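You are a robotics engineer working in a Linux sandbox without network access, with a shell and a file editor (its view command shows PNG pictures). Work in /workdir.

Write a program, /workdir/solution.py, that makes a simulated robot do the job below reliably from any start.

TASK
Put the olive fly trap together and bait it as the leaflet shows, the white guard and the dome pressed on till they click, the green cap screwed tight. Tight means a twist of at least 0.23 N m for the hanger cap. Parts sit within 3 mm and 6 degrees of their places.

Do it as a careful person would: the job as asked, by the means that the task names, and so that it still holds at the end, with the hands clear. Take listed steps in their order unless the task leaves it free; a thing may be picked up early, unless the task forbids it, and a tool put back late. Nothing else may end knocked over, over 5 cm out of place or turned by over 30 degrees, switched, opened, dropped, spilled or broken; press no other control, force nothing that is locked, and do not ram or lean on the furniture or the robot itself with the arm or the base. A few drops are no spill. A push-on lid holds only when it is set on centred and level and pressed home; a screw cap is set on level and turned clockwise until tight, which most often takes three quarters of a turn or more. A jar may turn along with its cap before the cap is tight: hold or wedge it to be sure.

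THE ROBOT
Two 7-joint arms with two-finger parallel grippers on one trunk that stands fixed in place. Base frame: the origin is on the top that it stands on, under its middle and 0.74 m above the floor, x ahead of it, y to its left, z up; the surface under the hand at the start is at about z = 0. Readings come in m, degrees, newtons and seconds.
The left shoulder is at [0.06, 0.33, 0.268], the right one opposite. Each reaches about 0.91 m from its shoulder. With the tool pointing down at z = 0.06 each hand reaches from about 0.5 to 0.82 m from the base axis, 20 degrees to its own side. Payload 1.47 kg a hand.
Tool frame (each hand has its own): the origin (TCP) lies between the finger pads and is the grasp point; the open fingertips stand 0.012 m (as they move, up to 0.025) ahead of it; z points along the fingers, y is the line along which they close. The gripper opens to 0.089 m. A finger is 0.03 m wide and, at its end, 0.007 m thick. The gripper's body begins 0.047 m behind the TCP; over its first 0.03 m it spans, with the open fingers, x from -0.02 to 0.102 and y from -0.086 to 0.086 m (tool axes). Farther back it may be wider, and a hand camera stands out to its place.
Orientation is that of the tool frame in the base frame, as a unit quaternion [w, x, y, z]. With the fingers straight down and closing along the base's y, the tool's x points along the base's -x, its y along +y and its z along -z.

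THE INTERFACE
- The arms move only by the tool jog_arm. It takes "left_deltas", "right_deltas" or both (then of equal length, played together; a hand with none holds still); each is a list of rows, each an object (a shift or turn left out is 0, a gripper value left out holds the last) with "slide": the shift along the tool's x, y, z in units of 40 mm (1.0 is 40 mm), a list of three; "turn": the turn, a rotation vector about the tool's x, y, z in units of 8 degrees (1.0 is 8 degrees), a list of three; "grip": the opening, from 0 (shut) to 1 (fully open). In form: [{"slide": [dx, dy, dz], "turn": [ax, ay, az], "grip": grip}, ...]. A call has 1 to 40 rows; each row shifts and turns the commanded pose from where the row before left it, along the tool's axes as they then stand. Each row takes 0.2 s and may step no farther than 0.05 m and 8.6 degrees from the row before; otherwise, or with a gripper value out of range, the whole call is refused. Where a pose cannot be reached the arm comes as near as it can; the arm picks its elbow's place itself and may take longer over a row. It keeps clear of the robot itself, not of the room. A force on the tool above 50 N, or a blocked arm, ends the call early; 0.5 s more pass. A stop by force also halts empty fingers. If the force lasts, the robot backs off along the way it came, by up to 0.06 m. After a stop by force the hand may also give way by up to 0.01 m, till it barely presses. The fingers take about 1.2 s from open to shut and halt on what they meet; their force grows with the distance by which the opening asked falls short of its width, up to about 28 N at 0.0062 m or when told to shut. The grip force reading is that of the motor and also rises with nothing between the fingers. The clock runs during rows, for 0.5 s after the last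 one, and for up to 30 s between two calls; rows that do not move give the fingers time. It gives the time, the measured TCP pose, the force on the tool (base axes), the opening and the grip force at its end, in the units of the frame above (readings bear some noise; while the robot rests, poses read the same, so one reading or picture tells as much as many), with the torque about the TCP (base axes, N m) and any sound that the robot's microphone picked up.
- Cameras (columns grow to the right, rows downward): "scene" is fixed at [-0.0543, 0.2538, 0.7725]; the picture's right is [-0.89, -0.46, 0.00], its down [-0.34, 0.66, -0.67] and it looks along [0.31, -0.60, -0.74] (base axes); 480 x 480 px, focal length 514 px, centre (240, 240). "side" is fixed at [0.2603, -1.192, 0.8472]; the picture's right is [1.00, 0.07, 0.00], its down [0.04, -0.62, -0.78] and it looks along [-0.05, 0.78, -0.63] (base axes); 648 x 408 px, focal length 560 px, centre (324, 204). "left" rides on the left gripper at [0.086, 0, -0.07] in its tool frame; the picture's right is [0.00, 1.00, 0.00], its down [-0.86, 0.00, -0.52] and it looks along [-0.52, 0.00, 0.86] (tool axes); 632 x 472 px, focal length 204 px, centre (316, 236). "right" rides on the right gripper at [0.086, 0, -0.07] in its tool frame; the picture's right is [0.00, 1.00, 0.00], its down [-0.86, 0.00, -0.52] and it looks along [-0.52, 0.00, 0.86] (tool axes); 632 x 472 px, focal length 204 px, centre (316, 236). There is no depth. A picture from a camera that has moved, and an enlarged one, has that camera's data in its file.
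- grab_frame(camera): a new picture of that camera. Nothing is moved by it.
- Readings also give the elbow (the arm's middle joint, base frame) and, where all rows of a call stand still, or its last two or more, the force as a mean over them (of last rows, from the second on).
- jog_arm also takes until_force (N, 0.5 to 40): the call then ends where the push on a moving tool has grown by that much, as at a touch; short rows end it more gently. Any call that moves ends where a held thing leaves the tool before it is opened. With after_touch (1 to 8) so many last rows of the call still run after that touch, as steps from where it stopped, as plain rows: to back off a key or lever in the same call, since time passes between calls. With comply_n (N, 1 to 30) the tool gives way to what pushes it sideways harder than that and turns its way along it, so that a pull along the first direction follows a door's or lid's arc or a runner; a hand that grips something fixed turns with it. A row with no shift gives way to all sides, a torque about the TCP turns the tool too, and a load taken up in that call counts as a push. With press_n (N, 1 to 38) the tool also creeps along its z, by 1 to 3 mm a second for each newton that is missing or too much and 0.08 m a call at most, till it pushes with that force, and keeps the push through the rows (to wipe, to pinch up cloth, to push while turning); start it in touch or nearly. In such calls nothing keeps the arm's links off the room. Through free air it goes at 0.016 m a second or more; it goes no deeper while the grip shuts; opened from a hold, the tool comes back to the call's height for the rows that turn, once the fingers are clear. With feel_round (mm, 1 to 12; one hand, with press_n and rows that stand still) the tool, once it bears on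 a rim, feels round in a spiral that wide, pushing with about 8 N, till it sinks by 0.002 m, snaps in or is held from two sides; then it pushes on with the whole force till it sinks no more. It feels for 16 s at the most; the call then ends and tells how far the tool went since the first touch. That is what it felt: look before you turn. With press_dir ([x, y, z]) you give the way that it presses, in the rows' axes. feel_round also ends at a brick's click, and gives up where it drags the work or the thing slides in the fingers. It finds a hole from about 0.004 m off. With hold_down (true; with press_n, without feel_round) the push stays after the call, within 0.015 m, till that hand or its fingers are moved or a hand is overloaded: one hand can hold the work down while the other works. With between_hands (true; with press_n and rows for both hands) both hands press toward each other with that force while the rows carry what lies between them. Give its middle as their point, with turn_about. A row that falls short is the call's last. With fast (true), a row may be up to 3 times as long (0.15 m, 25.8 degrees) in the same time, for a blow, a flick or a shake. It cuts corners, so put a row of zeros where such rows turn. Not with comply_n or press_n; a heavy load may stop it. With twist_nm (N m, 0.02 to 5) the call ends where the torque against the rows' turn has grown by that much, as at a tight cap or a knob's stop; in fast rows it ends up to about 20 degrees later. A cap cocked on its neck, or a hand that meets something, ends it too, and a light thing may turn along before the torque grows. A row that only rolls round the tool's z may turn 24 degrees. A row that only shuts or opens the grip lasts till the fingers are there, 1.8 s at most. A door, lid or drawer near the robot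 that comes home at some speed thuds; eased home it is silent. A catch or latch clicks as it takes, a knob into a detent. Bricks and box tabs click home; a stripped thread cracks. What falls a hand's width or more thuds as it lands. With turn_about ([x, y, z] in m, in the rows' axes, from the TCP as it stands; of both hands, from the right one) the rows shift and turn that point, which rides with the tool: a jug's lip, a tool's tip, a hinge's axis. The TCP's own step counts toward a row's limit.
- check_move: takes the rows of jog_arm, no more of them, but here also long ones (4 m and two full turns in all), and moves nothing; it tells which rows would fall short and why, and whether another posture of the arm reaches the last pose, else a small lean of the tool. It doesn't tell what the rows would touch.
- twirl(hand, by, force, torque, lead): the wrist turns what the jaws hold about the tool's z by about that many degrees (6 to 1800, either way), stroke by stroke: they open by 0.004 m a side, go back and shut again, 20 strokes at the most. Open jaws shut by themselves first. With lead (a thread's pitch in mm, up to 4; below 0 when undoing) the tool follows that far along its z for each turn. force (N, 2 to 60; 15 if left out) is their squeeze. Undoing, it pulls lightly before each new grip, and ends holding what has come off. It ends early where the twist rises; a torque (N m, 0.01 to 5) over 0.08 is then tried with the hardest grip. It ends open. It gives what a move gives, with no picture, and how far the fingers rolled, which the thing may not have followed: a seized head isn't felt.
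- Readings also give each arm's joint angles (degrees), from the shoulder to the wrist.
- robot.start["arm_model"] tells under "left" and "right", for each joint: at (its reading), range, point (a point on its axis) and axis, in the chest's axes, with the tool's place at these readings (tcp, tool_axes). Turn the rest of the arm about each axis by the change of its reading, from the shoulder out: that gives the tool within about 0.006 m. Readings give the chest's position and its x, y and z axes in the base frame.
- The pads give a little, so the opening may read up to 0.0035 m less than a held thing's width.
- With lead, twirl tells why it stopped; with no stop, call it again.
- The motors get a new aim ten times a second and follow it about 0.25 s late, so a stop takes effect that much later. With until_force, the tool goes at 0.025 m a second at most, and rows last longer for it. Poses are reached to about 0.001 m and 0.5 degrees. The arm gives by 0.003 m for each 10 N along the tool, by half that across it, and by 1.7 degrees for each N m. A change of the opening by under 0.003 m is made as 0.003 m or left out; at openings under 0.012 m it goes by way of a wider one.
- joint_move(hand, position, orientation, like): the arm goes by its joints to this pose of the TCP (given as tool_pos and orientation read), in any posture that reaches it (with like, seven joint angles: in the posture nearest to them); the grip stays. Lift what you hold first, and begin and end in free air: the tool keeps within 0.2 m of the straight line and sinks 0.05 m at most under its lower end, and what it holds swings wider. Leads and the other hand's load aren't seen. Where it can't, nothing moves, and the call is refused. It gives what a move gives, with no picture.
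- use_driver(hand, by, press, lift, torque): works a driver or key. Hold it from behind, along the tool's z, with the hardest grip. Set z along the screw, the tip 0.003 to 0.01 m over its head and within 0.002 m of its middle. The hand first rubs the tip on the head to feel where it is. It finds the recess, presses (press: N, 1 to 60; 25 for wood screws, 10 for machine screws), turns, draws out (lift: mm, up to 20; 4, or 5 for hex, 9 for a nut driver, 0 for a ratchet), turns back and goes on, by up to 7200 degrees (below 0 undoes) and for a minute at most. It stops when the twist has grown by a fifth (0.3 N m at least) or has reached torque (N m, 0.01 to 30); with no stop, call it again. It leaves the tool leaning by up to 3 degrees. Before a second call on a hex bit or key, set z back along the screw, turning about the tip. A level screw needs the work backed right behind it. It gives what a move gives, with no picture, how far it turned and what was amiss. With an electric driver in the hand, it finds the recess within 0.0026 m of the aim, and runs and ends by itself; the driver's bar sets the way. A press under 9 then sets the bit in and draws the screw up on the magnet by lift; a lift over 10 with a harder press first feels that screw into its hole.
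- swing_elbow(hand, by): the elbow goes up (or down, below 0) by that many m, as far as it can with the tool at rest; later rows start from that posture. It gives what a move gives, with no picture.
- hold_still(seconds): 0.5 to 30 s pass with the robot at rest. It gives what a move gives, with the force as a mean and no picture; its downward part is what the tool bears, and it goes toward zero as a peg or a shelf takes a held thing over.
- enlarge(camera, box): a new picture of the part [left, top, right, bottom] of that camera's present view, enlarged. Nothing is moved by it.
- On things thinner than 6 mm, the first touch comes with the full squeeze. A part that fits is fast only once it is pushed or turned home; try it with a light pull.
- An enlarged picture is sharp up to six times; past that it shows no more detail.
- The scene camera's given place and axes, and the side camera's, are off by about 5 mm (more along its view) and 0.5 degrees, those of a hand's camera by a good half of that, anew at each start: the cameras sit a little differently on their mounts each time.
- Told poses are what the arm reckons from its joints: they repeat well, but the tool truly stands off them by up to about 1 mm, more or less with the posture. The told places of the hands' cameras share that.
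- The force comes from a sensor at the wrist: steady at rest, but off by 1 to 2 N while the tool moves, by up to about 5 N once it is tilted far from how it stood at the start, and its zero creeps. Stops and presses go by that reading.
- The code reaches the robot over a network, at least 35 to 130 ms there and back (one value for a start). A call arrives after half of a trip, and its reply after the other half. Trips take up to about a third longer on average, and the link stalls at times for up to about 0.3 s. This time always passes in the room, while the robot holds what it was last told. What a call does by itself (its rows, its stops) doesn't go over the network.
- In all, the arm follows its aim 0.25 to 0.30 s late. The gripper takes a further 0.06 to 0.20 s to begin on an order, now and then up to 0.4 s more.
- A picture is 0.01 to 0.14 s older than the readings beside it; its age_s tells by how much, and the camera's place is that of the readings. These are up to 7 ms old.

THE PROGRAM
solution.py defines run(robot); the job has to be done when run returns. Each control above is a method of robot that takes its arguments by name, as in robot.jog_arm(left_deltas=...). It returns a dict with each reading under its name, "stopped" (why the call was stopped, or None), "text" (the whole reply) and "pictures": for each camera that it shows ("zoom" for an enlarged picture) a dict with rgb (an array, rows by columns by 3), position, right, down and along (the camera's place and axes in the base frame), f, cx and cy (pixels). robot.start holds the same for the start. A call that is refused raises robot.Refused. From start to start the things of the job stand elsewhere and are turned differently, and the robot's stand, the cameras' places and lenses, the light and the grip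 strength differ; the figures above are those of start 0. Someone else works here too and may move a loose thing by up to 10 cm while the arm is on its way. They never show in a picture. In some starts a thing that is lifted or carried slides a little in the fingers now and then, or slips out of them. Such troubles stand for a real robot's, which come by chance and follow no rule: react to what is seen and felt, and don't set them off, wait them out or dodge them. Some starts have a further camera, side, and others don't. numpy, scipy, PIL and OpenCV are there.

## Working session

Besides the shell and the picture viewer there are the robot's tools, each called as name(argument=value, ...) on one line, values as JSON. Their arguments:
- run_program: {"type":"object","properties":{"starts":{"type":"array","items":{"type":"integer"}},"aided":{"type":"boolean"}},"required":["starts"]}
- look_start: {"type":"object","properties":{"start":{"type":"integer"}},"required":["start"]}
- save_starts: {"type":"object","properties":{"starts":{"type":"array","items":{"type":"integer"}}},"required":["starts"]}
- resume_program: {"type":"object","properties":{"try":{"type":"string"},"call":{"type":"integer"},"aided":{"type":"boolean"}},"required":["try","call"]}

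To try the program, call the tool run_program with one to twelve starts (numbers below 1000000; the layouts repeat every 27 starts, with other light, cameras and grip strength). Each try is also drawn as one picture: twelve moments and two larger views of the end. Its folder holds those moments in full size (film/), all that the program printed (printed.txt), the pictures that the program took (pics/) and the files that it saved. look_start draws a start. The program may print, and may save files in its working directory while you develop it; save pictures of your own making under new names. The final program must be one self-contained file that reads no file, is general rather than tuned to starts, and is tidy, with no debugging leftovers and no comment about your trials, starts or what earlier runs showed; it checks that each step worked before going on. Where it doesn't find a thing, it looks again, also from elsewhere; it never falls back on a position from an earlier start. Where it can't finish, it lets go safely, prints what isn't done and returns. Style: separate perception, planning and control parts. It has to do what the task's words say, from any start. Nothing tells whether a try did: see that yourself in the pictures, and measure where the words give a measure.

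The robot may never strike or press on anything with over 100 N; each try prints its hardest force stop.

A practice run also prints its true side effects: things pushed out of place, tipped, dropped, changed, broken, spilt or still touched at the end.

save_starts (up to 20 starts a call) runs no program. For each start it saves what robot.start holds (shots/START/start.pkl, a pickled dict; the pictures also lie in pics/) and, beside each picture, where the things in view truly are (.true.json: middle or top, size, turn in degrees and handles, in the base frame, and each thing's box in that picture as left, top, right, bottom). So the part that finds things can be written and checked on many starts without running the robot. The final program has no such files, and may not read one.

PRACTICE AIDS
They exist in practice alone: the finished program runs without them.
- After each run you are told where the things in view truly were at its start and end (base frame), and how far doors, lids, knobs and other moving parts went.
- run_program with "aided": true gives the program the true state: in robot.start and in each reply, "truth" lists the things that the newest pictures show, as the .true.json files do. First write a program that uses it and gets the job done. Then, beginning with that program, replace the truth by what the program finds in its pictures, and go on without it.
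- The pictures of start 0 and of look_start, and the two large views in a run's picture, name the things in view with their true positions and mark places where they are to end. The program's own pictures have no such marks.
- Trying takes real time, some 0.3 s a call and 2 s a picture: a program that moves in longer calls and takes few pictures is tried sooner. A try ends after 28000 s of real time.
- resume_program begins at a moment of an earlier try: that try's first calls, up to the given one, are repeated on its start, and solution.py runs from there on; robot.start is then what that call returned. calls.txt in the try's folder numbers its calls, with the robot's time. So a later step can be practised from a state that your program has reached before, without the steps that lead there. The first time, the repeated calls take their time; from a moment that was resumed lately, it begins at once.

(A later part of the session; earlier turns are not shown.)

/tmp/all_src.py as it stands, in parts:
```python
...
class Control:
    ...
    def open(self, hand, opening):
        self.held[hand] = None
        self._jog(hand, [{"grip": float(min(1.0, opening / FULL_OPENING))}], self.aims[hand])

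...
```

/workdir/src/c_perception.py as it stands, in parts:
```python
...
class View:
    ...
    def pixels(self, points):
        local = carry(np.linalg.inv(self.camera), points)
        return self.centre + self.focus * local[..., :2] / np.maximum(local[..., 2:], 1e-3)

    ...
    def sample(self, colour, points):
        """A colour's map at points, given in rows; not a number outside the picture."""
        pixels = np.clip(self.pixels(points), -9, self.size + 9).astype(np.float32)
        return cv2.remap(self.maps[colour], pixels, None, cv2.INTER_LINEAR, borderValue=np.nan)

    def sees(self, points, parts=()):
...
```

```bash
cd /workdir && cat src/f_job.py
```

```text
# ======================================================================================
# The job
# ======================================================================================

# Heights of a part's lower end over the table: where it meets what takes it, where the hand aims to
# leave it, the highest at which it has found its way in, and where it sits in the end.
Step = namedtuple("Step", "thing across entry aim accept home")

TRIES = 12
TIGHT, TIGHT_ENOUGH = 0.33, 0.27
NUDGES = [(0, 0), (0, 0), (0.8, 0), (-0.8, 0), (0, 0.8), (0, -0.8), (1.6, 0), (-1.6, 0)]


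def seat_of(step):
    return pose([step.across, 0.0, step.home], np.eye(3))


class Job:
    """The steps of the leaflet, each checked before the next."""

    def __init__(self, robot):
        start = robot.start
        chest = pose(start["chest position"], np.array(start["chest axes"]).T)
        arms = {hand: Arm(start["arm_model"][hand], chest) for hand in HANDS}
        self.world = world = World()
        self.control = Control(robot)
        self.planner = Planner(arms, world)
        self.eyes = Eyes(robot, self.control, arms, world)
        self.hand = self.load = None
        self.calibrated, self.tried = set(), []
        self.steps = [Step(world.tablets[0], RING_SEAT, 0.010, 0.002, 0.0083, 0.004),
                      Step(world.tablets[1], -RING_SEAT, 0.010, 0.002, 0.0083, 0.004),
                      Step(world.guard, 0.0, 0.042, 0.030, 0.0365, 0.033),
                      Step(world.dome, 0.0, 0.042, 0.027, 0.034, 0.030),
                      Step(world.cage, 0.0, 0.138, 0.101, 0.112, 0.104),
                      Step(world.lure, 0.0, 0.151, 0.120, 0.135, 0.108),
                      Step(world.cap, 0.0, 0.141, 0.128, 0.1345, 0.126)]

    def run(self):
        try:
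            self.retry("looking the table over", self.survey)
            while self.steps:
                self.retry(self.steps[0].thing.shape.name, lambda: self.mount(self.steps[0]))
                self.steps.pop(0)
                self.tried = []
        except Trouble as trouble:
            print(f"Stopped: {trouble}. Not done: {', '.join(step.thing.shape.name for step in self.steps)}.")
        self.withdraw()
        if not self.steps:
            print("The trap is put together and baited.")

    def retry(self, name, action):
        """Repeats an action till it reports that it is done."""
        for _ in range(TRIES):
            try:
                if action():
                    return
            except Setback as setback:
                print(f"{name}: {setback}")
                self.regain()
        raise Trouble(f"{name} did not work out")

    # ---- getting about ----

    @property
    def tool(self):
        return self.control.tool(self.hand)

    def way_to(self, goal, then=(), opening=None):
        """A route to a pose that the robot can follow, as well as the poses after it; or None."""
        path = self.planner.route(self.hand, self.tool, goal, opening or self.control.opening(self.hand), self.load)
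        return path if path and self.control.can_follow(self.hand, [*path, *then]) else None

    def leap(self, goal):
        """Takes the empty hand to a high pose by the joints, which brings the elbow on top. False if the way is not free."""
        hand, control = self.hand, self.control
        posture = self.planner.posture(hand, goal)
        if self.load or np.abs(control.joints(hand) - posture)[:3].max() < 20:
            return False
        if not self.planner.sweep_is_free(hand, posture, posture, control.opening(hand)):
            return False
        self.lift_to(max(TRAVEL_HEIGHT, goal[2, 3] - 0.1))
        for way_point in (None, self.planner.drawn_in(hand, self.tool), self.planner.drawn_in(hand, goal)):
            if way_point is not None and not self.swing(way_point):
                path = self.way_to(way_point)
                if path:
                    control.follow(hand, path)
                    self.swing(way_point)
            if self.swing(goal):
                return True
        return False

    def swing(self, goal):
        hand, control = self.hand, self.control
        posture = self.planner.posture(hand, goal)
        return (self.planner.sweep_is_free(hand, control.joints(hand), posture, control.opening(hand))
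                and control.take_posture(hand, goal, posture))

    def reach(self, goal):
        """Goes to a pose. False if there is no way."""
        if self.leap(goal):
            return True
        path = self.way_to(goal)
        if path:
            self.control.follow(self.hand, path)
        return bool(path)

    def rest(self):
        if self.hand:
            goal = self.planner.lookouts(self.hand)[0]
            if not self.reach(goal):
                self.lift_to(0.33)
                if not self.control.take_posture(self.hand, goal, self.planner.posture(self.hand, goal)):
                    raise Setback("the arm finds no way back")
            self.leap(goal)
            self.hand = None

    def use(self, hand):
        if hand != self.hand:
            self.rest()
            self.hand = hand

    def lift_to(self, z):
        for goal in (z, (z + self.tool[2, 3]) / 2):
            if goal > self.tool[2, 3] + 0.002 and self.control.can_follow(self.hand, [at_height(self.tool, goal)]):
                self.control.rise(self.hand, goal - self.tool[2, 3])
                return

    def back_off(self):
        """Draws the empty hand away from the table: along its fingers where it can, then straight up."""
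        path = [shifted(self.tool, -APPROACH * self.tool[:3, 2])]
        if self.tool[2, 3] < TRAVEL_HEIGHT - 0.05 and self.planner.route(self.hand, path[0], raised(path[0], 0.01), 0.05):
            if self.control.can_follow(self.hand, path):
                self.control.follow(self.hand, path, 0.015)
        self.lift_to(TRAVEL_HEIGHT)

    def regain(self):
        """After a setback: notes what was lost and gets the hand into free air."""
        if self.hand is None:
            return
        try:
            if self.load and not self.control.held[self.hand]:
                self.eyes.lose(self.load.thing, self.tool[:3, 3])
                self.load = None
            if self.load:
                self.control.rise(self.hand, 0.015)
            else:
                self.back_off()
        except Setback as setback:
            print(f"backing off: {setback}")

    def withdraw(self):
        """Puts down what is held and takes the hands clear."""
        for _ in range(3):
            try:
                if self.load:
                    self.set_down()
                self.rest()
                return
            except Setback as setback:
                print(f"withdrawing: {setback}")
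                self.regain()

    # ---- looking ----

    def survey(self):
        """Takes both arms to their places of rest, finds the parts and learns how the hand cameras sit."""
        for self.hand in HANDS:
            self.lift_to(0.35)
        waiting = sorted(HANDS, key=lambda hand: -abs(self.control.tool(hand)[1, 3]))
        self.hand = None
        for hand in waiting * 2:
            goal = self.planner.lookouts(hand)[0]
            if hand in waiting and self.control.take_posture(hand, goal, self.planner.posture(hand, goal)):
                waiting = [other for other in waiting if other != hand]
        if waiting:
            raise Setback("the arms find no way to their places of rest")
        views = []
        for hand in HANDS:
            self.use(hand)
            for lookout in self.planner.lookouts(hand):
                if self.reach(lookout):
                    views.append(self.eyes.wide(hand))
        self.eyes.take_stock(views)
        return True

    def calibrate(self):
        """Looks at the base from three sides, which shows where the hand's camera truly sits."""
        hand, base, views = self.hand, self.world.base, []
        self.control.open(hand, FULL_OPENING)
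        for rolls in ((90, 65, 40), (0, 20, -20), (-90, -65, -40)):
            top = self.world.trap_top()
            poses = [tool for gap in (0.07, 0.12) for tool in self.planner.viewpoints(hand, base.frame[:3, 3], top + gap, rolls)]
            if poses and not views:
                self.leap(at_height(poses[0], max(TRAVEL_HEIGHT, poses[0][2, 3])))
            path = next(filter(None, map(self.way_to, poses)), None)
            if path:
                self.control.follow(hand, path)
                if self.eyes.watch_trap(hand):
                    raise Setback("the trap is not where it was")
                views.append(self.eyes.last_view)
        self.eyes.calibrate(hand, views)
        self.calibrated.add(hand)

    def find(self, thing):
        """Makes sure that it is known where a thing is, looking from one place after another."""
        if thing.frame is not None:
            return
        for hand in sorted(HANDS, key=lambda hand: hand != self.hand):
            self.use(hand)
            near = self.planner.viewpoints(hand, thing.last_place * [1, 1, 0], 0.27, back=0.03)[:2] if thing.last_place is not None else []
            for lookout in near + self.planner.lookouts(hand)[::-1] + self.planner.further_lookouts(hand):
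                if self.reach(lookout):
                    self.eyes.glance(hand)
                    if thing.frame is not None:
                        return
        raise Trouble(f"the {thing.shape.name} is nowhere to be seen")

    # ---- taking and leaving things ----

    def mount(self, step):
        """One go at a step. False if something only got to a better place on the table."""
        if not self.load:
            self.find(self.world.base)
            self.find(step.thing)
            self.pick(self.world.base if self.trap_stands_badly() else step.thing, step)
        if self.load.thing is not step.thing or not self.insert(step):
            self.set_down()
            return False
        if step.thing.shape is CAP:
            self.screw_tight(step)
        step.thing.frame = pose([*(self.tool @ self.load.hold)[:2, 3], step.home], np.eye(3))
        self.let_go(0.0045 if step.thing.shape is TABLET else 0.012)
        if step.thing.shape in (GUARD, DOME):
            self.press_home(step)
        self.check(step)
        return True

    def trap_stands_badly(self):
        """Whether the trap had better be moved before the next steps. That is easiest while the base is bare."""
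        moves = sum(thing is self.world.base for thing, _ in self.tried)
        bare = len(self.world.trap()) == 1
        cost = max(min(self.planner.seating_costs(step.thing, seat_of(step)).values()) for step in self.steps[:1 + bare])
        return cost > (1.2 if bare else 4.0) + 2 * moves or len(self.tried) > 5 and not moves

    def rank(self, thing, grasps):
        """Grasps by their cost, with those like ones that were tried before put back."""
        def cost(grasp):
            return grasp.cost + sum(0.8 for tried, other in self.tried if tried is thing and other.hand == grasp.hand
                                    and np.abs(other.tool - grasp.tool).max() < 0.3 and apart(other.tool, grasp.tool) < 0.015)
        return sorted(grasps, key=cost)

    def choose_grasp(self, thing, step):
        """The best grasp that the robot can carry out, with the route to the pose above it."""
        for seating in (True, False) if thing is step.thing else (False,):
            if seating:
                grasps = [grasp for grasp in self.planner.seating_grasps(thing, seat_of(step)) if grasp.cost < 3.0 + len(self.tried)]
            else:
                grasps = self.planner.staging_grasps(thing)
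            grasps = self.rank(thing, grasps)[:12 if seating else 60]
            for grasp in sorted(grasps, key=lambda grasp: (grasp.cost // 2, grasp.hand != grasps[0].hand)):
                self.use(grasp.hand)
                if seating and grasp.hand not in self.calibrated:
                    self.calibrate()
                entry = shifted(grasp.tool, APPROACH * grasp.way_out)
                above = at_height(entry, max(TRAVEL_HEIGHT, entry[2, 3]))
                self.leap(above)
                for goal in (above, entry):
                    path = self.way_to(goal, [entry, grasp.tool], grasp.opening)
                    if path:
                        return grasp, path
        raise Setback("no hand can take it where it is")

    def pick(self, thing, step):
        was = thing.frame
        grasp, path = self.choose_grasp(thing, step)
        hand = grasp.hand
        self.control.open(hand, grasp.opening)
        self.control.follow(hand, path)
        if self.eyes.glance(hand, thing):
            raise Setback("things are not where they were")
        clear = max(0.035, (thing.middle[2] + thing.shape.top / 2 + 0.04 - grasp.tool[2, 3]) / grasp.way_out[2])
        entry, hover = (shifted(grasp.tool, length * grasp.way_out) for length in (APPROACH, min(clear, APPROACH)))
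        self.control.follow(hand, [follow_thing(tool, was, thing) for tool in (entry, hover)])
        if self.eyes.watch(hand, thing):
            raise Setback("it is not where it was")
        self.tried.append((thing, grasp))
        self.control.follow(hand, [follow_thing(shifted(hover, -0.005 * grasp.way_out), was, thing)])
        if self.control.feel_down(hand, follow_thing(grasp.tool, was, thing), stride=0.004):
            raise Setback("the fingers met something")
        if self.eyes.watch(hand, thing):
            raise Setback("it is not where it was")
        goal = follow_thing(grasp.tool, was, thing)
        if np.linalg.norm(goal[:3, 3] - self.tool[:3, 3]) > 0.0008:
            self.control.follow(hand, [goal])
        if not self.control.shut(hand, grasp.width):
            self.control.open(hand, max(grasp.opening, self.control.opening(hand) + 0.008))
            raise Setback("the fingers did not close on it as they should")
        self.load = Load(thing, hold_of(thing, self.tool), grasp.width)
        self.world.place(thing, None)
        self.eyes.note_hold(hand, self.load)

    def let_go(self, spare):
        self.control.open(self.hand, self.load.width + spare)
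        self.load = None

    def review_load(self):
        self.load = self.load._replace(hold=self.eyes.hold(self.hand, self.load))

    def choose_set_down(self):
        """A pose that leaves what is held on the table, upright if that can be done, and the route to just above it."""
        load, step = self.load, self.steps[0]
        takers = HANDS
        if load.thing is not self.world.base and self.world.base.frame is not None:
            takers = [hand for hand, cost in self.planner.seating_costs(step.thing, seat_of(step)).items() if cost < 3] or HANDS
        shunned = [grasp.tool[:3, 3] for thing, grasp in self.tried if thing is load.thing]
        upright = float(np.clip(upright_lean(load.hold), *LEAN_RANGE))
        leans = [upright] * (load.thing.shape.stays_up(upright - upright_lean(load.hold)))
        for lean in leans + [attitude(self.tried[-1][1].tool)[1]]:
            for _, tool in self.planner.set_downs(self.hand, load, lean, self.tool[:3, 3], shunned, takers)[:90:3]:
                path = self.way_to(raised(tool, 0.015), [tool])
                if path:
                    return tool, path
        raise Setback("there is no spot to put it down on")

    def set_down(self):
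        """Leaves what is held on a free spot of the table."""
        hand, thing = self.hand, self.load.thing
        tool, path = self.choose_set_down()
        self.control.follow(hand, path)
        self.review_load()
        yaw, lean = attitude(tool)
        if abs(upright_lean(self.load.hold) - lean) < 25:
            lean = np.clip(upright_lean(self.load.hold), LEAN_RANGE[0] - 2, LEAN_RANGE[1] + 2)
        self.control.follow(hand, [pose(self.tool[:3, 3], tool_axes(yaw, lean))])
        self.control.feel_down(hand, raised(self.tool, -0.03))
        frame = self.tool @ self.load.hold
        self.let_go(0.012)
        self.world.place(thing, thing.shape.settled(frame))
        self.back_off()

    # ---- putting things together ----

    def seating_pose(self, step, yaw):
        """The tool pose, at about this yaw, that brings what is held over its seat; None if it is not held fit for that."""
        placings = self.planner.placings(self.hand, self.load, seat_of(step))
        return min((tool for _, tool in placings), key=lambda tool: abs(wrap(attitude(tool)[0] - yaw)), default=None)

    def line_up(self, step):
        """Brings what is held over its seat, and returns the pose that would seat it; None if that cannot be done."""
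        hand = self.hand
        above = self.world.trap_top() + 0.012 - step.home
        for _ in range(4):
            placings = [tool for _, tool in self.planner.placings(hand, self.load, seat_of(step))[:8]]
            tool = next((tool for tool in placings if self.way_to(raised(tool, above), [tool])), None)
            if tool is None:
                return None
            yaw = attitude(tool)[0]
            stops = self.planner.beside(hand, self.load, raised(tool, above)) if step.thing.shape is DOME else [raised(tool, above)]
            if not any(map(self.reach, stops)):
                return None
            self.review_load()
            if not self.eyes.watch_trap(hand, self.load):
                tool = self.seating_pose(step, yaw)
                if tool is not None:
                    self.control.follow(hand, [raised(tool, above)], 0.012)
                return tool
        raise Setback("the trap does not stay where it is")

    def insert(self, step):
        """Lowers what is held into its seat, feeling for the way in. False if it is not held fit for that."""
        hand = self.hand
        for nudge in NUDGES:
            tool = self.line_up(step)
            if tool is None:
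                return False
            tool = shifted(tool, tool[:3, :2] @ nudge * [0.001, 0.001, 0])
            for height, stride in ((step.entry + 0.006, 0.004), (step.entry + 0.002, 0.002), (step.aim, 0.002)):
                if self.control.feel_down(hand, raised(tool, height - step.home), stride=stride):
                    break
            if (self.tool @ self.load.hold)[2, 3] < step.accept:
                return True
            self.control.rise(hand, 0.01)
        raise Setback("it does not go in")

    def press_home(self, step):
        """Presses the part that was just let go down with the fingertips, till it clicks."""
        hand, opening = self.hand, 0.025
        top = step.home + step.thing.shape.height + fingertip_reach(opening)
        goal = pose([*step.thing.frame[:2, 3], top], tool_axes(attitude(self.tool)[0]))
        self.control.follow(hand, [at_height(self.tool, top + 0.012)], 0.012)
        self.control.open(hand, opening)
        self.control.follow(hand, [raised(goal, 0.008)])
        self.control.feel_down(hand, raised(goal, -0.004), force=3)
        if abs(self.tool[2, 3] - top) > 0.004 or not self.control.press_till_click(hand):
            raise Setback("it did not click")

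    def regrip_cap(self, z):
        """Lets go of the cap, turns back as far as there is room and grips it again, with the TCP at about this height."""
        hand, load = self.hand, self.load
        axis = (self.tool @ load.hold)[:3, 3]
        self.let_go(0.011)
        goal = pose([*axis[:2], z], tool_axes(attitude(self.tool)[0]))
        self.control.follow(hand, [at_height(goal, max(z, self.tool[2, 3]) + 0.006)])
        self.control.roll(hand, self.planner.roll_range(hand, goal, self.control.joints(hand))[0] - 0.01, 22)
        self.control.feel_down(hand, pose(goal[:3, 3], tool_axes(attitude(self.tool)[0])), stride=0.004)
        if not self.control.shut(hand, load.width):
            self.control.open(hand, load.width + 0.012)
            raise Setback("the cap is not between the fingers")
        self.load = load._replace(hold=pose([0, 0, self.tool[2, 3] - axis[2]], tool_axes(0)))

    def screw_tight(self, step):
        """Runs the cap down its thread, then tightens it, pushing hard enough to keep the trap from turning along."""
        hand = self.hand
        light_grip = step.home + CAP.grip_height + 0.003 + fingertip_reach(self.load.width)
        for _ in range(8):
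            stroke = self.planner.roll_range(hand, self.tool, self.control.joints(hand))[1]
            if stroke > 10 and self.control.roll(hand, stroke, 16, press_n=11, twist_nm=0.11):
                break
            self.regrip_cap(light_grip)
        for force in (30, 36, 36):
            self.regrip_cap(step.home + CAP.top - 0.046)
            self.control.bear(hand, force)
            slack, twists = self.control.twist(hand), []
            for _ in range(10):
                self.control.bear(hand, force, 5.0)
                twists.append(self.control.twist(hand) - max(slack, 0.0))
                if len(twists) > 1 and min(twists[-2:]) > TIGHT:
                    break
            if np.mean(twists[-2:]) > TIGHT_ENOUGH:
                print(f"The cap took a twist of {np.mean(twists[-2:]):.2f} N m.")
                return
        raise Trouble("the cap does not get tight")

    def check(self, step):
        """Looks whether a part sits where it belongs."""
        thing = step.thing
        self.control.follow(self.hand, [at_height(self.tool, step.home + thing.shape.top + 0.055)], 0.012)
        if not self.eyes.sits(self.hand, thing, seat_of(step)):
            raise Setback("it does not sit in its place")
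        thing.seat = seat_of(step)


def run(robot):
    Job(robot).run()
```

```bash
cd /workdir && cat dev/lib.py dev/data.py dev/trace.py q1.py q2.py mk_truth.sh ev.sh; cat dev/truth_eyes.py
```

```text
import sys,os,glob,pickle,time
sys.path.insert(0,'/workdir/dev')
from data import *
src=''.join(open(f'/workdir/src/{n}.py').read() for n in ('a_geometry','b_things','c_perception','d_planning','e_control','f_job') if os.path.exists(f'/workdir/src/{n}.py'))
open('/tmp/all_src.py','w').write(src)
exec(compile(src,'/tmp/all_src.py','exec'))
RUNS=sorted((os.path.basename(os.path.dirname(p)) for p in glob.glob('/workdir/runs/02[13]*/log.pkl')),key=lambda r:int(r.split('start')[1]))
SHAPES={'fly trap base':BASE,'bait tablet':TABLET,'bee guard':GUARD,'trap dome':DOME,'lure cage':CAGE,'scent lure':LURE,'hanger cap':CAP}
def true_frame(t):
    shape=SHAPES[t['name']]; c=np.array(t['centre'],float)
    if t['tilt']<8: return pose([c[0],c[1],t['foot_top_z'][0]],turn(UP,t['yaw']))
    a=level_direction(t['yaw'])
    return shape.resting(c-a*(0.011 if shape is CAP else 0),a)
def picture(l): return dict(l['pic'],rgb=rgb(l))
def arms_of(start):
    chest=pose(start["chest position"],np.array(start["chest axes"]).T)
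    return {hand:Arm(start["arm_model"][hand],chest) for hand in HANDS}
def greys(d):
    rng=np.random.default_rng(0); grey={}
    for l in d['log']:
        if l['tag']!='survey': continue
        p=l['pic']; im=rgb(l); R=np.column_stack([p['right'],p['down'],p['along']])
        X=np.column_stack([rng.uniform(.15,.42,3000),rng.uniform(-.4,.4,3000),np.zeros(3000)]); q=(X-p['position'])@R
        uv=np.column_stack([p['cx']+p['f']*q[:,0]/q[:,2],p['cy']+p['f']*q[:,1]/q[:,2]])
        ok=(q[:,2]>0)&(uv[:,0]>0)&(uv[:,0]<631)&(uv[:,1]>0)&(uv[:,1]<260)
        grey.setdefault(l['hand'],[]).append(im[uv[ok,1].astype(int),uv[ok,0].astype(int)])
    return {h:np.median(np.vstack(v),0) for h,v in grey.items()}
def draw(view,im,outlines,col=(255,0,255),r=1):
    for o in outlines:
        for p in view.pixels(o.points): cv2.circle(im,tuple((p*16).round().astype(int).tolist()),r*12,col,-1,cv2.LINE_AA,4)
    return im
def label(im,text,y=24):
    cv2.putText(im,text,(5,y),0,.7,(0,0,0),4); cv2.putText(im,text,(5,y),0,.7,(255,255,0),2); return im
class FakeControl:
    def __init__(s): s.l=None
    def tool(s,h): return s.l['tools'][h]
    def opening(s,h): return s.l['openings'][h]
    def joints(s,h): return s.l['joints'][h]
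class FakeRobot:
    def __init__(s,c,d):
        s.c=c; s.start={'pictures':{h:picture(next(l for l in d['log'] if l['hand']==h and l['tag']=='survey')) for h in HANDS}}
    def grab_frame(s,camera): return {'pictures':{camera:picture(s.c.l)}}
    def enlarge(s,camera,box): return {'pictures':{'zoom':picture(s.c.l)}}
def setup(run,stock=True):
    d=load(run); arms=arms_of(d['start']); c=FakeControl(); c.l=d['log'][0]; w=World(); e=Eyes(FakeRobot(c,d),c,arms,w)
    shots=[]
    for l in d['log']:
        if l['tag']=='survey': c.l=l; shots.append(e.shoot(l['hand']))
    f=f'/tmp/stock_{run}.pkl'
    if stock or not os.path.exists(f):
        e.take_stock(shots); pickle.dump((e.table_colours,e.mounts,w.leaflet_front,w.box_front),open(f,'wb'))
    else: e.table_colours,e.mounts,w.leaflet_front,w.box_front=pickle.load(open(f,'rb'))
    return d,c,w,e,shots
def compare(th,truth):
    c=[t for t in truth if SHAPES.get(t['name']) is th.shape]
    if not c: return 'not in truth' if th.frame is not None else None
    if th.frame is None: return 'MISSING'
    mid=carry(th.frame,[0,0,th.shape.top/2]); t=min(c,key=lambda t:np.linalg.norm(t['centre']-mid))
    s='%.1f'%(np.linalg.norm((t['centre']-mid)[:2])*1000)
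    if min(abs(th.tilt-t['tilt']),abs(180-th.tilt-t['tilt']))>20: s+=' TILT(%d/%d)'%(th.tilt,t['tilt'])
    elif th.shape is BASE: s+=' y%.1f'%wrap(heading(th.frame[:3,0])-t['yaw'],180)
    elif th.shape is CAP and t['tilt']>45: s+=' h%.0f'%wrap(heading(th.frame[:3,2])-t['yaw'])
    return s
import pickle,cv2,numpy as np,glob
def load(run):
    d=pickle.load(open(f'/workdir/runs/{run}/log.pkl','rb'))
    return d
def rgb(l): return cv2.imdecode(l['pic']['png'],1)
def save(name,ims,cols=2,w=None):
    ims=[im if im.ndim==3 else np.dstack([im]*3) for im in ims]
    if w: ims=[cv2.resize(im,(w,int(im.shape[0]*w/im.shape[1])),interpolation=cv2.INTER_AREA) for im in ims]
    H=max(i.shape[0] for i in ims); W=max(i.shape[1] for i in ims); rows=(len(ims)+cols-1)//cols
    o=np.zeros((H*rows,W*cols,3),np.uint8)
    for k,i in enumerate(ims): o[k//cols*H:k//cols*H+i.shape[0],k%cols*W:k%cols*W+i.shape[1]]=i
    cv2.imwrite('/workdir/v/'+name,o[...,::-1])


def _trace():
    import time
    note=Control._note
    def _note(self,hand,reading,aim=None,feeling=False):
        import inspect
        names=[f.function for f in inspect.stack(0)[1:8] if f.function not in('rise','take_posture','swing','_jog','follow','retry','<lambda>','mount','run','wrapper','<module>')]
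        self.reading=reading
        T=self.tool(hand); y,l=attitude(T)
        print('  %6.1f %s %-28s p%s y%4.0f l%3.0f w%.1f F%s Tz%.2f q3 %.0f q7 %.0f %s %s'%(reading['time'],hand[0],'<'.join(names[:3]),(T[:3,3]*1000).round(1).tolist(),y,l,reading[hand+'_width']*1000,reading[hand+'_force'],reading[hand+'_ft_torque'][2],reading[hand+'_joint angles'][2],reading[hand+'_joint angles'][6],(reading.get('stopped') or '')[:90],{k:str(v)[:100] for k,v in reading.items() if k=='heard' or 'reach' in k} or ''))
        return note(self,hand,reading,aim,feeling)
    Control._note=_note
    cf=Control.can_follow
    def can_follow(self,hand,path):
        real=self.robot.check_move; got=[]
        class P:
            Refused=self.robot.Refused
            def check_move(s,**kw):
                r=real(**kw); got.append(r['text']); return r
        robot=self.robot; self.robot=P()
        try: ok=cf(self,hand,path)
        finally: self.robot=robot
        if not ok: print('   CANNOT',hand,path[-1][:3,3].round(3),np.round(attitude(path[-1])),(got or ['refused'])[0][:230].replace('\n',' '))
        return ok
    Control.can_follow=can_follow
_trace()
def run(robot):
    import time; t=time.time()
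    try: Job(robot).run()
    finally:
        pickle.dump(dict(log=LOG,start={k:v for k,v in robot.start.items() if k!='pictures'}),open('log.pkl','wb')); print('real',round(time.time()-t),'cpu',round(time.process_time()),'pictures',len(LOG))
exec(open('dev/lib.py').read())
for run in sys.argv[1:] or RUNS:
    t0=time.time(); d,c,w,e,shots=setup(run); tr=d['start']['truth']+[t for l in d['log'][:6] for t in l['truth']]
    print(run,'%.0fs'%(time.time()-t0),' | '.join(f'{th.shape.name[:6]} {compare(th,tr)}' for th in w.things))
    out=[]
    for t in d['start']['truth']:
        if 'leaf' in t['name'] or 'box' in t['name']:
            a=level_direction(t['yaw']); n=np.array([a[1],-a[0],0]); n*=np.sign(n[0]); m=np.array(t['centre'])-n*t['size'][1]/2
            F=w.leaflet_front if 'leaf' in t['name'] else w.box_front; on=np.isfinite(F)&(np.abs(w.ACROSS-m[1])<0.3); Y=w.ACROSS[on]
            if not on.any(): out.append(t['name']+' MISSED'); continue
            err=F[on]-(m[0]+(Y-m[1])*a[0]/a[1]); out.append('%s dy %.0f dx %.0f..%.0f'%(t['name'][:9],(Y.mean()-m[1])*1000,err[0]*1000,err[-1]*1000))
    print('      ',' | '.join(out),flush=True)
exec(open('dev/lib.py').read())
# replay close looks: the world is set to the truth before each look, with a small offset
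rng=np.random.default_rng(1); bad=[]; S={}
for run in sys.argv[1:] or RUNS:
    d,c,w,e,shots=setup(run,False); seats={}
    steps={6:(RING_SEAT,.004),7:(-RING_SEAT,.004),5:(0,.033),1:(0,.030),3:(0,.104),4:(0,.108),2:(0,.126)}
    for i,l in enumerate(d['log']):
        if l['tag'] in('survey','glance','grip') or i>100 or (run=='023_start9' and i>14): continue
        c.l=l; h=l['hand']; T=l['tools'][h]
        for k,th in enumerate(w.things):
            th.frame=None if l['frames'][k] is None else l['frames'][k].copy(); th.seat=pose([steps[k][0],0,steps[k][1]],np.eye(3)) if l['seated'][k] else None
        ld=None
        if l.get('load'): sh=w.things[l['load'][0]]; ld=Load(sh,l['load'][1],l['openings'][h])
        t0=time.time(); note=''
        if l['tag'] in('watch','trap'):
            th=w.things[l.get('thing',0)]
            if th.frame is None: continue
            F=th.frame.copy(); w.place(th,shifted(F,rng.normal(0,.002,3)*[1,1,0]))
            if th is w.base: w.place(th,th.frame@pose([0,0,0],turn(UP,rng.normal(0,3))))
            v=e._close_view(h,th); m=e._follow(v,th,ld).match
            moved=e.watch(h,th,ld); r=compare(th,l['truth']); key=(l['tag'],th.shape.name if l['tag']=='watch' else 'domed' if l['seated'][1] else 'open')
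            try: err=float(r.split()[0])
            except: err=99
            S.setdefault(key,[]).append((m,err))
            if th is w.base and not l['seated'][7] and ' y' in r: S.setdefault(('yaw',bool(ld)),[]).append((1,abs(float(r.split('y')[1]))))
            if moved or err>2.5 or 'TILT' in r or m<.6 or (th is w.base and not l['seated'][7] and abs(float(r.split('y')[1]))>1.6): note=f'{th.shape.name} m{m:.2f} moved {moved} {r} lean {attitude(T)[1]:.0f}'
            show=placed(w.figure(th),th.frame if th.frame is not None else F)
        elif l['tag']=='held':
            H=e.hold(h,ld); sh=ld.thing.shape; mid=carry(T@H,[0,0,sh.top/2]); ts=[t for t in l['truth'] if SHAPES.get(t['name']) is sh]
            v=e._view(h); m=v.score(w.figure(ld.thing),T@H,[]); show=placed(w.figure(ld.thing),T@H)
            if ts and ld.thing is not w.base or len(w.trap())==1 and ts:
                t=min(ts,key=lambda t:np.linalg.norm(t['centre']-mid)); er=T[:3,:3].T@(mid-t['centre'])*1000; dt=angle_between((T@H)[:3,2],UP)-t['tilt']
                S.setdefault(('held',sh.name),[]).append((m,np.linalg.norm(er)))
                if np.abs(er).max()>1.8 or m<.6 or H is not ld.hold: note=f'{sh.name} m{m:.2f} err {er.round(1)} dtilt {dt:.0f} changed {H is not ld.hold}'
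        else:
            k=l['thing']; th=w.things[k]; seat=pose([steps[k][0],0,steps[k][1]],np.eye(3)); ok=e.sits(h,th,seat); v=e._view(h)
            show=placed(w.figure(w.base),w.base.frame)
            m,f=e._follow(v,th) if th.frame is not None else (0,None)
            S.setdefault(('sits',th.shape.name),[]).append((m,apart(f,th.frame)*1000 if f is not None else 99))
            if not ok or m<.6: note=f'{th.shape.name} {ok} m{m:.2f} base {compare(w.base,l["truth"])}'
        if note:
            print(run,i,l['tag'],note,flush=True)
            bad.append(label(label(draw(v,rgb(l).copy(),v.outlines(show,[])[0]),f'{run[4:]} {i} {l["tag"]}'),note[:50],50))
for k,v in sorted(S.items(),key=str):
    v=np.array(v); print(k,len(v),'match',np.percentile(v[:,0],[0,10,50]).round(2),'err',np.percentile(v[:,1],[50,90,100]).round(1))
for j in range(0,len(bad),30): save(f'b{j//30}.png',bad[j:j+30],6,330)
cat src/a_geometry.py src/b_things.py src/d_planning.py src/e_control.py src/f_job.py dev/truth_eyes.py dev/trace.py > solution.py
# events of a run
for d in "$@"; do echo "== $d"; grep -v "^ *[0-9.]* [lr] " $d/printed.txt | grep -v "in hand\|  sits" | cut -c1-200 | uniq -c | head -${N:-40}; done


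import pickle
LOG=[]
NAMES={'base':'fly trap base','tablet':'bait tablet','bee guard':'bee guard','dome':'trap dome','lure cage':'lure cage','scent lure':'scent lure','hanger cap':'hanger cap'}
class Eyes:
    def __init__(s,robot,control,arms,world):
        s.robot,s.control,s.arms,s.world=robot,control,arms,world; s.truth=robot.start['truth']; s.last_view=None
    def _rec(s,tag,hand,rep,key,**kw):
        p=dict(rep['pictures'][key]); p['png']=cv2.imencode('.png',p.pop('rgb'))[1]
        LOG.append(dict(tag=tag,hand=hand,pic=p,truth=rep['truth'],tools={h:s.control.tool(h) for h in HANDS},openings={h:s.control.opening(h) for h in HANDS},joints={h:s.control.joints(h) for h in HANDS},
            frames=[None if t.frame is None else t.frame.copy() for t in s.world.things],seated=[t.seat is not None for t in s.world.things],**kw))
        s.truth=rep['truth']; return rep['truth']
    def wide(s,hand,tag='survey'):
        return s._rec(tag,hand,s.robot.grab_frame(camera=hand),hand)
    def close(s,hand,X,rad,tag,**kw):
        T=s.control.tool(hand); R=T[:3,:3]; c=carry(T,HAND_CAMERA)
        al=R@np.array([-0.5166,0,0.8562]); dn=R@np.array([-0.8562,0,-0.5166]); rt=R[:,1]
        d=np.array(X)-c; z=d@al; f=204
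        u=316+f*(d@rt)/z; v=236+f*(d@dn)/z; hh=min(236,max(40,f*rad/z)); hw=hh*632/472
        u=np.clip(u,hw,632-hw); v=np.clip(v,hh,472-hh)
        return s._rec(tag,hand,s.robot.enlarge(camera=hand,box=[int(b) for b in (u-hw,v-hh,u+hw,v+hh)]),'zoom',**kw)
    def _frame(s,t,shape):
        c=np.array(t['centre'],float)
        if shape is BASE: return pose([c[0],c[1],0],turn(UP,t['yaw']))
        if t['tilt']<30 or (t['tilt']>150 and shape.reversible): return pose([c[0],c[1],t['foot_top_z'][0]],np.eye(3))
        a=level_direction(t['yaw'])
        return shape.resting(c-a*(0.011 if shape is CAP else 0),a)
    def _update(s,truth,skip=None):
        moved=[]
        for th in s.world.things:
            if th.seat is not None or th is skip: continue
            c=[t for t in truth if t['name']==NAMES[th.shape.name]]
            if th.shape is TABLET:
                o=[t for t in s.world.tablets if t is not th and t.frame is not None]
                if o: c=[t for t in c if np.linalg.norm(np.array(t['centre'])-o[0].middle)>0.015]
                if th.frame is not None: c.sort(key=lambda t:np.linalg.norm(np.array(t['centre'])-th.middle))
                if skip is not None and skip.shape is TABLET: continue
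            if not c: continue
            f=s._frame(c[0],th.shape)
            if th.frame is not None and 45<th.tilt<135 and 45<c[0]['tilt']<135: f=s._frame(dict(c[0],yaw=heading(th.frame[:3,2])),th.shape)
            if th.frame is None or apart(f,th.frame)>0.012: moved.append(th)
            if th is s.world.base:
                if th.frame is not None and abs(wrap(heading(f[:3,0])-heading(th.frame[:3,0])))>90: f=f@pose([0,0,0],turn(UP,180))
                s.world.place(th,f)
            else: th.frame=f
        return moved
    def take_stock(s,views):
        for tr in views:
            s._update(tr)
            for t in tr:
                if 'leaflet' in t['name'] or 'box' in t['name']:
                    c=t['centre']; a=level_direction(t['yaw']); n=np.array([a[1],-a[0],0]); n*=np.sign(n[0]); m=np.array(c)-n*t['size'][1]/2
                    Y=s.world.ACROSS; on=np.abs(Y-m[1])<t['size'][0]/2
                    (s.world.leaflet_front if 'leaf' in t['name'] else s.world.box_front)[on]=(m[0]+(Y-m[1])*a[0]/a[1])[on]
    def glance(s,hand,thing=None): return s._update(s.wide(hand,'glance'))
    def watch(s,hand,thing): return thing in s._update(s.close(hand,thing.middle,thing.shape.extent+0.022,'watch',thing=s.world.things.index(thing)))
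    def watch_trap(s,hand,load=None):
        top=max(t.frame[2,3]+t.shape.top for t in s.world.trap())
        return s.world.base in s._update(s.close(hand,s.world.base.frame[:3,3]+[0,0,top/2],0.095,'trap',load=load and (s.world.things.index(load.thing),load.hold)),load and load.thing)
    def calibrate(s,hand,views): pass
    def lose(s,thing,place): s.world.place(thing,None); thing.last_place=place
    def _held(s,hand,load,tag):
        return s.close(hand,carry(s.control.tool(hand)@load.hold,load.thing.shape.middle),load.thing.shape.extent+0.015,tag,load=(s.world.things.index(load.thing),load.hold))
    def note_hold(s,hand,load): s._held(hand,load,'grip')
    def hold(s,hand,load):
        tr=s._held(hand,load,'held'); T=s.control.tool(hand); sh=load.thing.shape
        want=carry(T@load.hold,[0,0,sh.top/2])
        c=min([t for t in tr if t['name']==NAMES[sh.name]],key=lambda t:np.linalg.norm(t['centre']-want))
        d=T[:3,:3].T@(c['centre']-want); print('   in hand',sh.name,(d*1000).round(1),'tilt',c['tilt'],'expected',round(angle_between((T@load.hold)[:3,2],UP),1))
        return shifted(load.hold,d*[1,0,1]) if np.linalg.norm(d)>0.002 else load.hold
    def sits(s,hand,thing,seat):
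        top=max(t.frame[2,3]+t.shape.top for t in s.world.trap()+[thing])
        tr=s.close(hand,s.world.base.frame[:3,3]+[0,0,top/2],0.095,'sits',thing=s.world.things.index(thing)); s._update(tr)
        off=np.linalg.norm(thing.frame[:3,3]-(s.world.base.frame@seat)[:3,3]); print('   sits',thing.shape.name,round(off*1000,1),thing.tilt)
        return off<0.003 and thing.tilt<6
```

```bash
cd /workdir && python - <<'E'
import re
p='src/c_perception.py'; s=open(p).read()
s=s.replace('''        return cv2.remap(self.maps[colour], pixels, None, cv2.INTER_LINEAR, borderValue=np.nan)
''','''        if not pixels.size:
            return np.zeros(pixels.shape[:2])
        return cv2.remap(self.maps[colour], pixels, None, cv2.INTER_LINEAR, borderValue=np.nan)
''')
open(p,'w').write(s)
E
time python q2.py 2>&1 | cut -c1-170 | tail -150
```

```text
023_start0 10 held tablet m0.93 err [-0.3 -0.4  0.8] dtilt 1 changed True
023_start0 19 held tablet m0.56 err [-0.5  0.  -0.3] dtilt 0 changed True
023_start0 26 held tablet m0.82 err [-0.1 -0.1  1.1] dtilt 0 changed True
023_start0 41 held bee guard m0.88 err [-4.7 -0.1  5.9] dtilt 8 changed True
023_start0 55 held lure cage m0.97 err [-0.5 -0.9  1.1] dtilt 1 changed True
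023_start0 64 sits scent lure True m0.59 base 0.2 y0.0
023_start0 67 watch hanger cap m0.92 moved True 29.4 h-179 lean 34
023_start0 69 held hanger cap m0.85 err [ 0.8  0.6 -0.6] dtilt 5 changed True
023_start0 79 held hanger cap m0.66 err [ 8.5 -0.2 -1.8] dtilt 16 changed True
021_start1 18 held tablet m0.87 err [-0.4 -0.9  1. ] dtilt 0 changed True
021_start1 33 watch bee guard m0.56 moved False 0.8 lean -0
021_start1 35 held bee guard m0.74 err [-7.5 -0.2  1.2] dtilt 16 changed True
021_start1 49 held lure cage m0.95 err [-0.2 -0.4  1.5] dtilt 2 changed True
021_start1 56 held scent lure m0.80 err [-0.5  0.6  0.9] dtilt 0 changed True
021_start1 61 watch hanger cap m0.84 moved True 29.8 h-179 lean 34
021_start1 63 held hanger cap m0.84 err [0.1 1.  0.1] dtilt 8 changed True
021_start1 68 held hanger cap m0.58 err [ 9.  -0.1  0.5] dtilt 18 changed True
021_start2 25 held tablet m0.53 err [ 11.5  -2.  -12.4] dtilt 13 changed True
021_start2 48 held dome m0.95 err [-0.5 -0.2  0.1] dtilt 1 changed True
021_start2 55 held lure cage m0.96 err [-0.  -0.2  0.9] dtilt 1 changed True
021_start2 69 held hanger cap m0.91 err [-0.  -0.7  1.4] dtilt 0 changed True
021_start2 72 watch hanger cap m0.38 moved True 0.6 h90 lean -0
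021_start2 73 watch hanger cap m0.30 moved True MISSING lean 0
021_start2 75 watch hanger cap m0.11 moved True 0.5 h90 lean 20
021_start2 76 watch hanger cap m0.39 moved True 0.9 h88 lean 20
021_start2 78 watch hanger cap m0.17 moved True 0.5 h89 lean 40
021_start2 79 watch hanger cap m0.38 moved True MISSING lean 40
021_start2 81 watch hanger cap m0.37 moved True 0.4 h91 lean 0
021_start2 82 watch hanger cap m0.08 moved True MISSING lean 0
021_start2 84 watch hanger cap m0.56 moved True 16.7 h-3 lean -15
021_start2 85 watch hanger cap m0.24 moved True 0.4 h89 lean -15
021_start2 92 watch hanger cap m0.24 moved True 0.0 h90 lean 20
021_start2 93 watch hanger cap m0.41 moved True 20.1 h4 lean 20
021_start2 95 watch hanger cap m0.16 moved True 3.1 h96 lean 40
021_start2 96 watch hanger cap m0.35 moved True MISSING lean 40
021_start2 98 watch hanger cap m0.55 moved True 17.5 h-3 lean -15
021_start2 99 watch hanger cap m0.22 moved True 0.7 h89 lean -15
023_start3 13 held tablet m0.55 err [-0.5 -0.   0.9] dtilt 0 changed True
023_start3 15 sits tablet True m0.44 base 0.8 y-0.5
023_start3 20 held tablet m0.57 err [0.4 0.4 0.3] dtilt 0 changed False
023_start3 22 sits tablet True m0.57 base 1.7 y0.0
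023_start3 30 held bee guard m0.77 err [-9.8 -0.5  3.4] dtilt 15 changed True
023_start3 49 held lure cage m0.97 err [-1.  -0.2  1.2] dtilt 1 changed True
023_start4 37 held dome m0.95 err [-0.3 -0.4 -0.5] dtilt 1 changed True
023_start4 42 watch lure cage m0.88 moved False 3.3 lean 40
023_start4 44 held lure cage m0.64 err [-1.6  0.9  1.7] dtilt 0 changed True
023_start4 49 held lure cage m0.94 err [-0.3 -0.2 -0.2] dtilt 1 changed True
023_start4 63 held hanger cap m0.71 err [ 1.3  0.1 -0.4] dtilt -1 changed True
023_start4 71 watch hanger cap m0.57 moved False 0.5 lean 0
023_start4 72 watch hanger cap m0.03 moved True MISSING lean 0
023_start4 74 held hanger cap m0.61 err [ 8.6 -0.4 -1.3] dtilt 16 changed True
023_start5 37 held dome m0.87 err [ 0.1 -0.6  0.2] dtilt 0 changed True
023_start5 41 watch lure cage m-0.00 moved True 1.7 lean 20
023_start5 47 held lure cage m0.97 err [-0.5 -0.4  1. ] dtilt 1 changed True
023_start5 56 sits scent lure True m0.59 base 1.3 y0.0
023_start5 61 held hanger cap m0.80 err [-2.4  0.7  9.5] dtilt 11 changed True
023_start5 66 held hanger cap m0.84 err [1.2 0.3 0.4] dtilt 5 changed True
023_start5 71 held hanger cap m0.60 err [ 7.7 -0.5 -1.2] dtilt 12 changed True
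021_start6 15 held tablet m0.78 err [ 3.  -1.1 -3.3] dtilt 5 changed True
021_start6 20 watch tablet m0.99 moved True 37.7 lean -0
021_start6 25 held tablet m0.71 err [ 1.2  0.4 -1.1] dtilt 0 changed True
021_start6 27 held tablet m0.83 err [-1.5  0.8  1.8] dtilt 0 changed False
021_start6 29 sits tablet True m0.55 base 0.8 y-1.0
021_start6 39 held tablet m0.64 err [-0.6  0.6  2.2] dtilt 0 changed True
021_start6 41 sits tablet True m0.50 base 1.2 y0.0
021_start6 73 held lure cage m0.68 err [-1.   0.4  0.7] dtilt 0 changed True
021_start6 83 watch scent lure m0.79 moved False 2.7 lean 40
021_start6 85 held scent lure m0.60 err [ 0.  -0.4 -0.2] dtilt 0 changed False
021_start6 92 sits scent lure True m0.58 base 0.8 y0.0
021_start6 95 watch hanger cap m0.95 moved True 29.9 h-179 lean 34
021_start6 97 held hanger cap m0.84 err [-0.4  0.4  0.3] dtilt 3 changed True
023_start7 31 trap base m0.60 moved False 0.3 y6.3 lean 0
023_start7 44 held dome m0.93 err [-0.4 -0.4  0.1] dtilt 0 changed True
023_start7 51 held lure cage m0.95 err [-0.8  0.   0.4] dtilt 1 changed True
023_start7 63 watch hanger cap m0.96 moved True 29.2 h-180 lean 34
023_start7 65 held hanger cap m0.76 err [-0.7 -0.5  2.1] dtilt 0 changed False
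023_start7 72 watch hanger cap m0.54 moved False 1.2 lean 0
023_start7 74 held hanger cap m0.61 err [ 8.2 -0.3 -1.6] dtilt 16 changed True
023_start8 10 held base m0.77 err [-0.7 -0.3  0.2] dtilt 0 changed True
023_start8 30 watch bee guard m0.14 moved True MISSING lean 40
023_start8 32 held bee guard m0.58 err [-12.7  -0.1  -4.5] dtilt 11 changed True
023_start8 37 held bee guard m0.88 err [-3.2  0.6  3.4] dtilt 5 changed True
023_start8 61 held scent lure m0.97 err [-1.   0.4  1.3] dtilt 1 changed True
023_start8 71 watch hanger cap m0.17 moved True MISSING lean -0
023_start8 73 held hanger cap m0.58 err [ 9.  -0.2 -1.1] dtilt 17 changed True
023_start9 10 held base m0.94 err [-1.5  0.2 -1.2] dtilt -3 changed True
023_start11 11 trap base m0.03 moved True 4.1 y0.3 lean 0
023_start11 17 held base m0.76 err [-1.   0.5  1.1] dtilt 1 changed True
023_start11 30 watch tablet m0.94 moved False 3.1 lean 40
023_start11 71 held dome m0.97 err [ 0.1  1.  -0. ] dtilt 1 changed True
023_start11 78 held lure cage m0.97 err [-0.8  0.8  0.2] dtilt 1 changed True
023_start11 85 held scent lure m0.91 err [ 0.1  0.1 -0.8] dtilt 1 changed True
023_start11 92 held hanger cap m0.86 err [-0.1 -0.  -1.2] dtilt 7 changed True
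023_start11 98 watch hanger cap m0.56 moved False 0.9 lean 0
023_start11 100 watch hanger cap m0.44 moved False 0.9 lean 0
023_start12 20 sits tablet True m0.55 base 0.9 y-2.3
023_start12 40 watch bee guard m0.56 moved False 0.3 lean 0
023_start12 43 trap base m0.59 moved False 0.6 y-5.9 lean 0
023_start12 49 held dome m0.93 err [-0.2  0.1 -0.2] dtilt 0 changed True
023_start12 56 held lure cage m0.97 err [-1.5 -0.1  0.9] dtilt 1 changed True
023_start12 72 watch hanger cap m0.05 moved True 6.1 h-90 lean 34
023_start12 77 held hanger cap m0.82 err [-0.   0.7  0.1] dtilt 5 changed True
023_start12 82 held hanger cap m0.63 err [ 8.5  0.  -1. ] dtilt 17 changed True
023_start12 89 held hanger cap m0.71 err [ 8.9 -0.3  0.4] dtilt 20 changed True
023_start12 90 trap base m0.18 moved True MISSING lean 0
023_start13 10 held base m0.75 err [-5.1  0.9 -1.7] dtilt -6 changed True
023_start13 11 trap base m0.02 moved True 0.3 y-0.9 lean 0
023_start13 19 held tablet m0.68 err [-1.4  0.4  0.9] dtilt 0 changed True
023_start13 27 trap base m0.53 moved False 0.0 y2.0 lean 0
023_start13 28 sits tablet False m0.00 base 1.0 y0.0
023_start13 31 watch bee guard m0.57 moved False 0.2 lean -0
023_start13 34 trap base m0.55 moved False 0.3 y-5.1 lean -0
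023_start13 52 held lure cage m0.97 err [-1.   0.4  1. ] dtilt 1 changed True
023_start13 71 held hanger cap m0.65 err [ 8.1 -0.2 -1.4] dtilt 15 changed True
023_start29 60 held dome m0.94 err [-0.6  0.   0.2] dtilt 0 changed True
023_start29 67 held lure cage m0.97 err [-1.1  0.5  0.4] dtilt 1 changed True
023_start29 93 watch hanger cap m0.60 moved False 0.2 lean -0
023_start29 95 held hanger cap m0.66 err [ 8.   0.3 -1.2] dtilt 15 changed True
('held', 'base') 7 match [0.71 0.73 0.77] err [1.2 3.4 5.5]
('held', 'bee guard') 21 match [0.58 0.68 0.77] err [ 0.8  7.6 13.5]
('held', 'dome') 16 match [0.84 0.9  0.94] err [0.6 0.9 1. ]
('held', 'hanger cap') 25 match [0.58 0.6  0.76] err [1.6 9.  9.8]
('held', 'lure cage') 15 match [0.64 0.78 0.97] err [1.3 1.8 2.5]
('held', 'scent lure') 14 match [0.6  0.8  0.93] err [0.6 1.1 1.7]
('held', 'tablet') 41 match [0.53 0.64 0.82] err [ 0.8  1.7 17.1]
('sits', 'bee guard') 13 match [0.75 0.8  0.97] err [0.1 0.2 0.3]
('sits', 'dome') 13 match [0.97 0.98 1.  ] err [0. 0. 0.]
('sits', 'hanger cap') 9 match [0.92 0.96 0.98] err [0.2 0.3 0.3]
('sits', 'lure cage') 13 match [1. 1. 1.] err [0.6 1.1 1.2]
('sits', 'scent lure') 13 match [0.58 0.59 0.6 ] err [0.9 1.8 2.3]
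('sits', 'tablet') 26 match [0.   0.52 0.74] err [ 0.6  1.7 99. ]
('trap', 'domed') 36 match [0.18 0.98 0.99] err [ 0.4  1.2 99. ]
('trap', 'open') 140 match [0.02 0.67 0.86] err [0.7 1.1 4.1]
('watch', 'base') 16 match [0.72 0.73 0.84] err [0.8 1.8 2. ]
('watch', 'bee guard') 34 match [0.14 0.58 0.85] err [ 0.4  1.3 99. ]
('watch', 'dome') 32 match [0.7  0.79 0.96] err [0.6 1.5 1.6]
('watch', 'hanger cap') 82 match [0.03 0.24 0.91] err [ 0.7 29.4 99. ]
('watch', 'lure cage') 31 match [-0.    0.99  1.  ] err [0.6 1.7 3.3]
('watch', 'scent lure') 28 match [0.79 1.   1.  ] err [0.6 1.  2.7]
('watch', 'tablet') 87 match [0.81 0.93 0.99] err [ 0.6  1.2 37.7]
('yaw', False) 76 match [1. 1. 1.] err [0.2 0.8 1.2]
('yaw', True) 29 match [1. 1. 1.] err [0.3 0.8 2. ]
real	1m37.526s
user	1m46.888s
sys	0m3.583s
```

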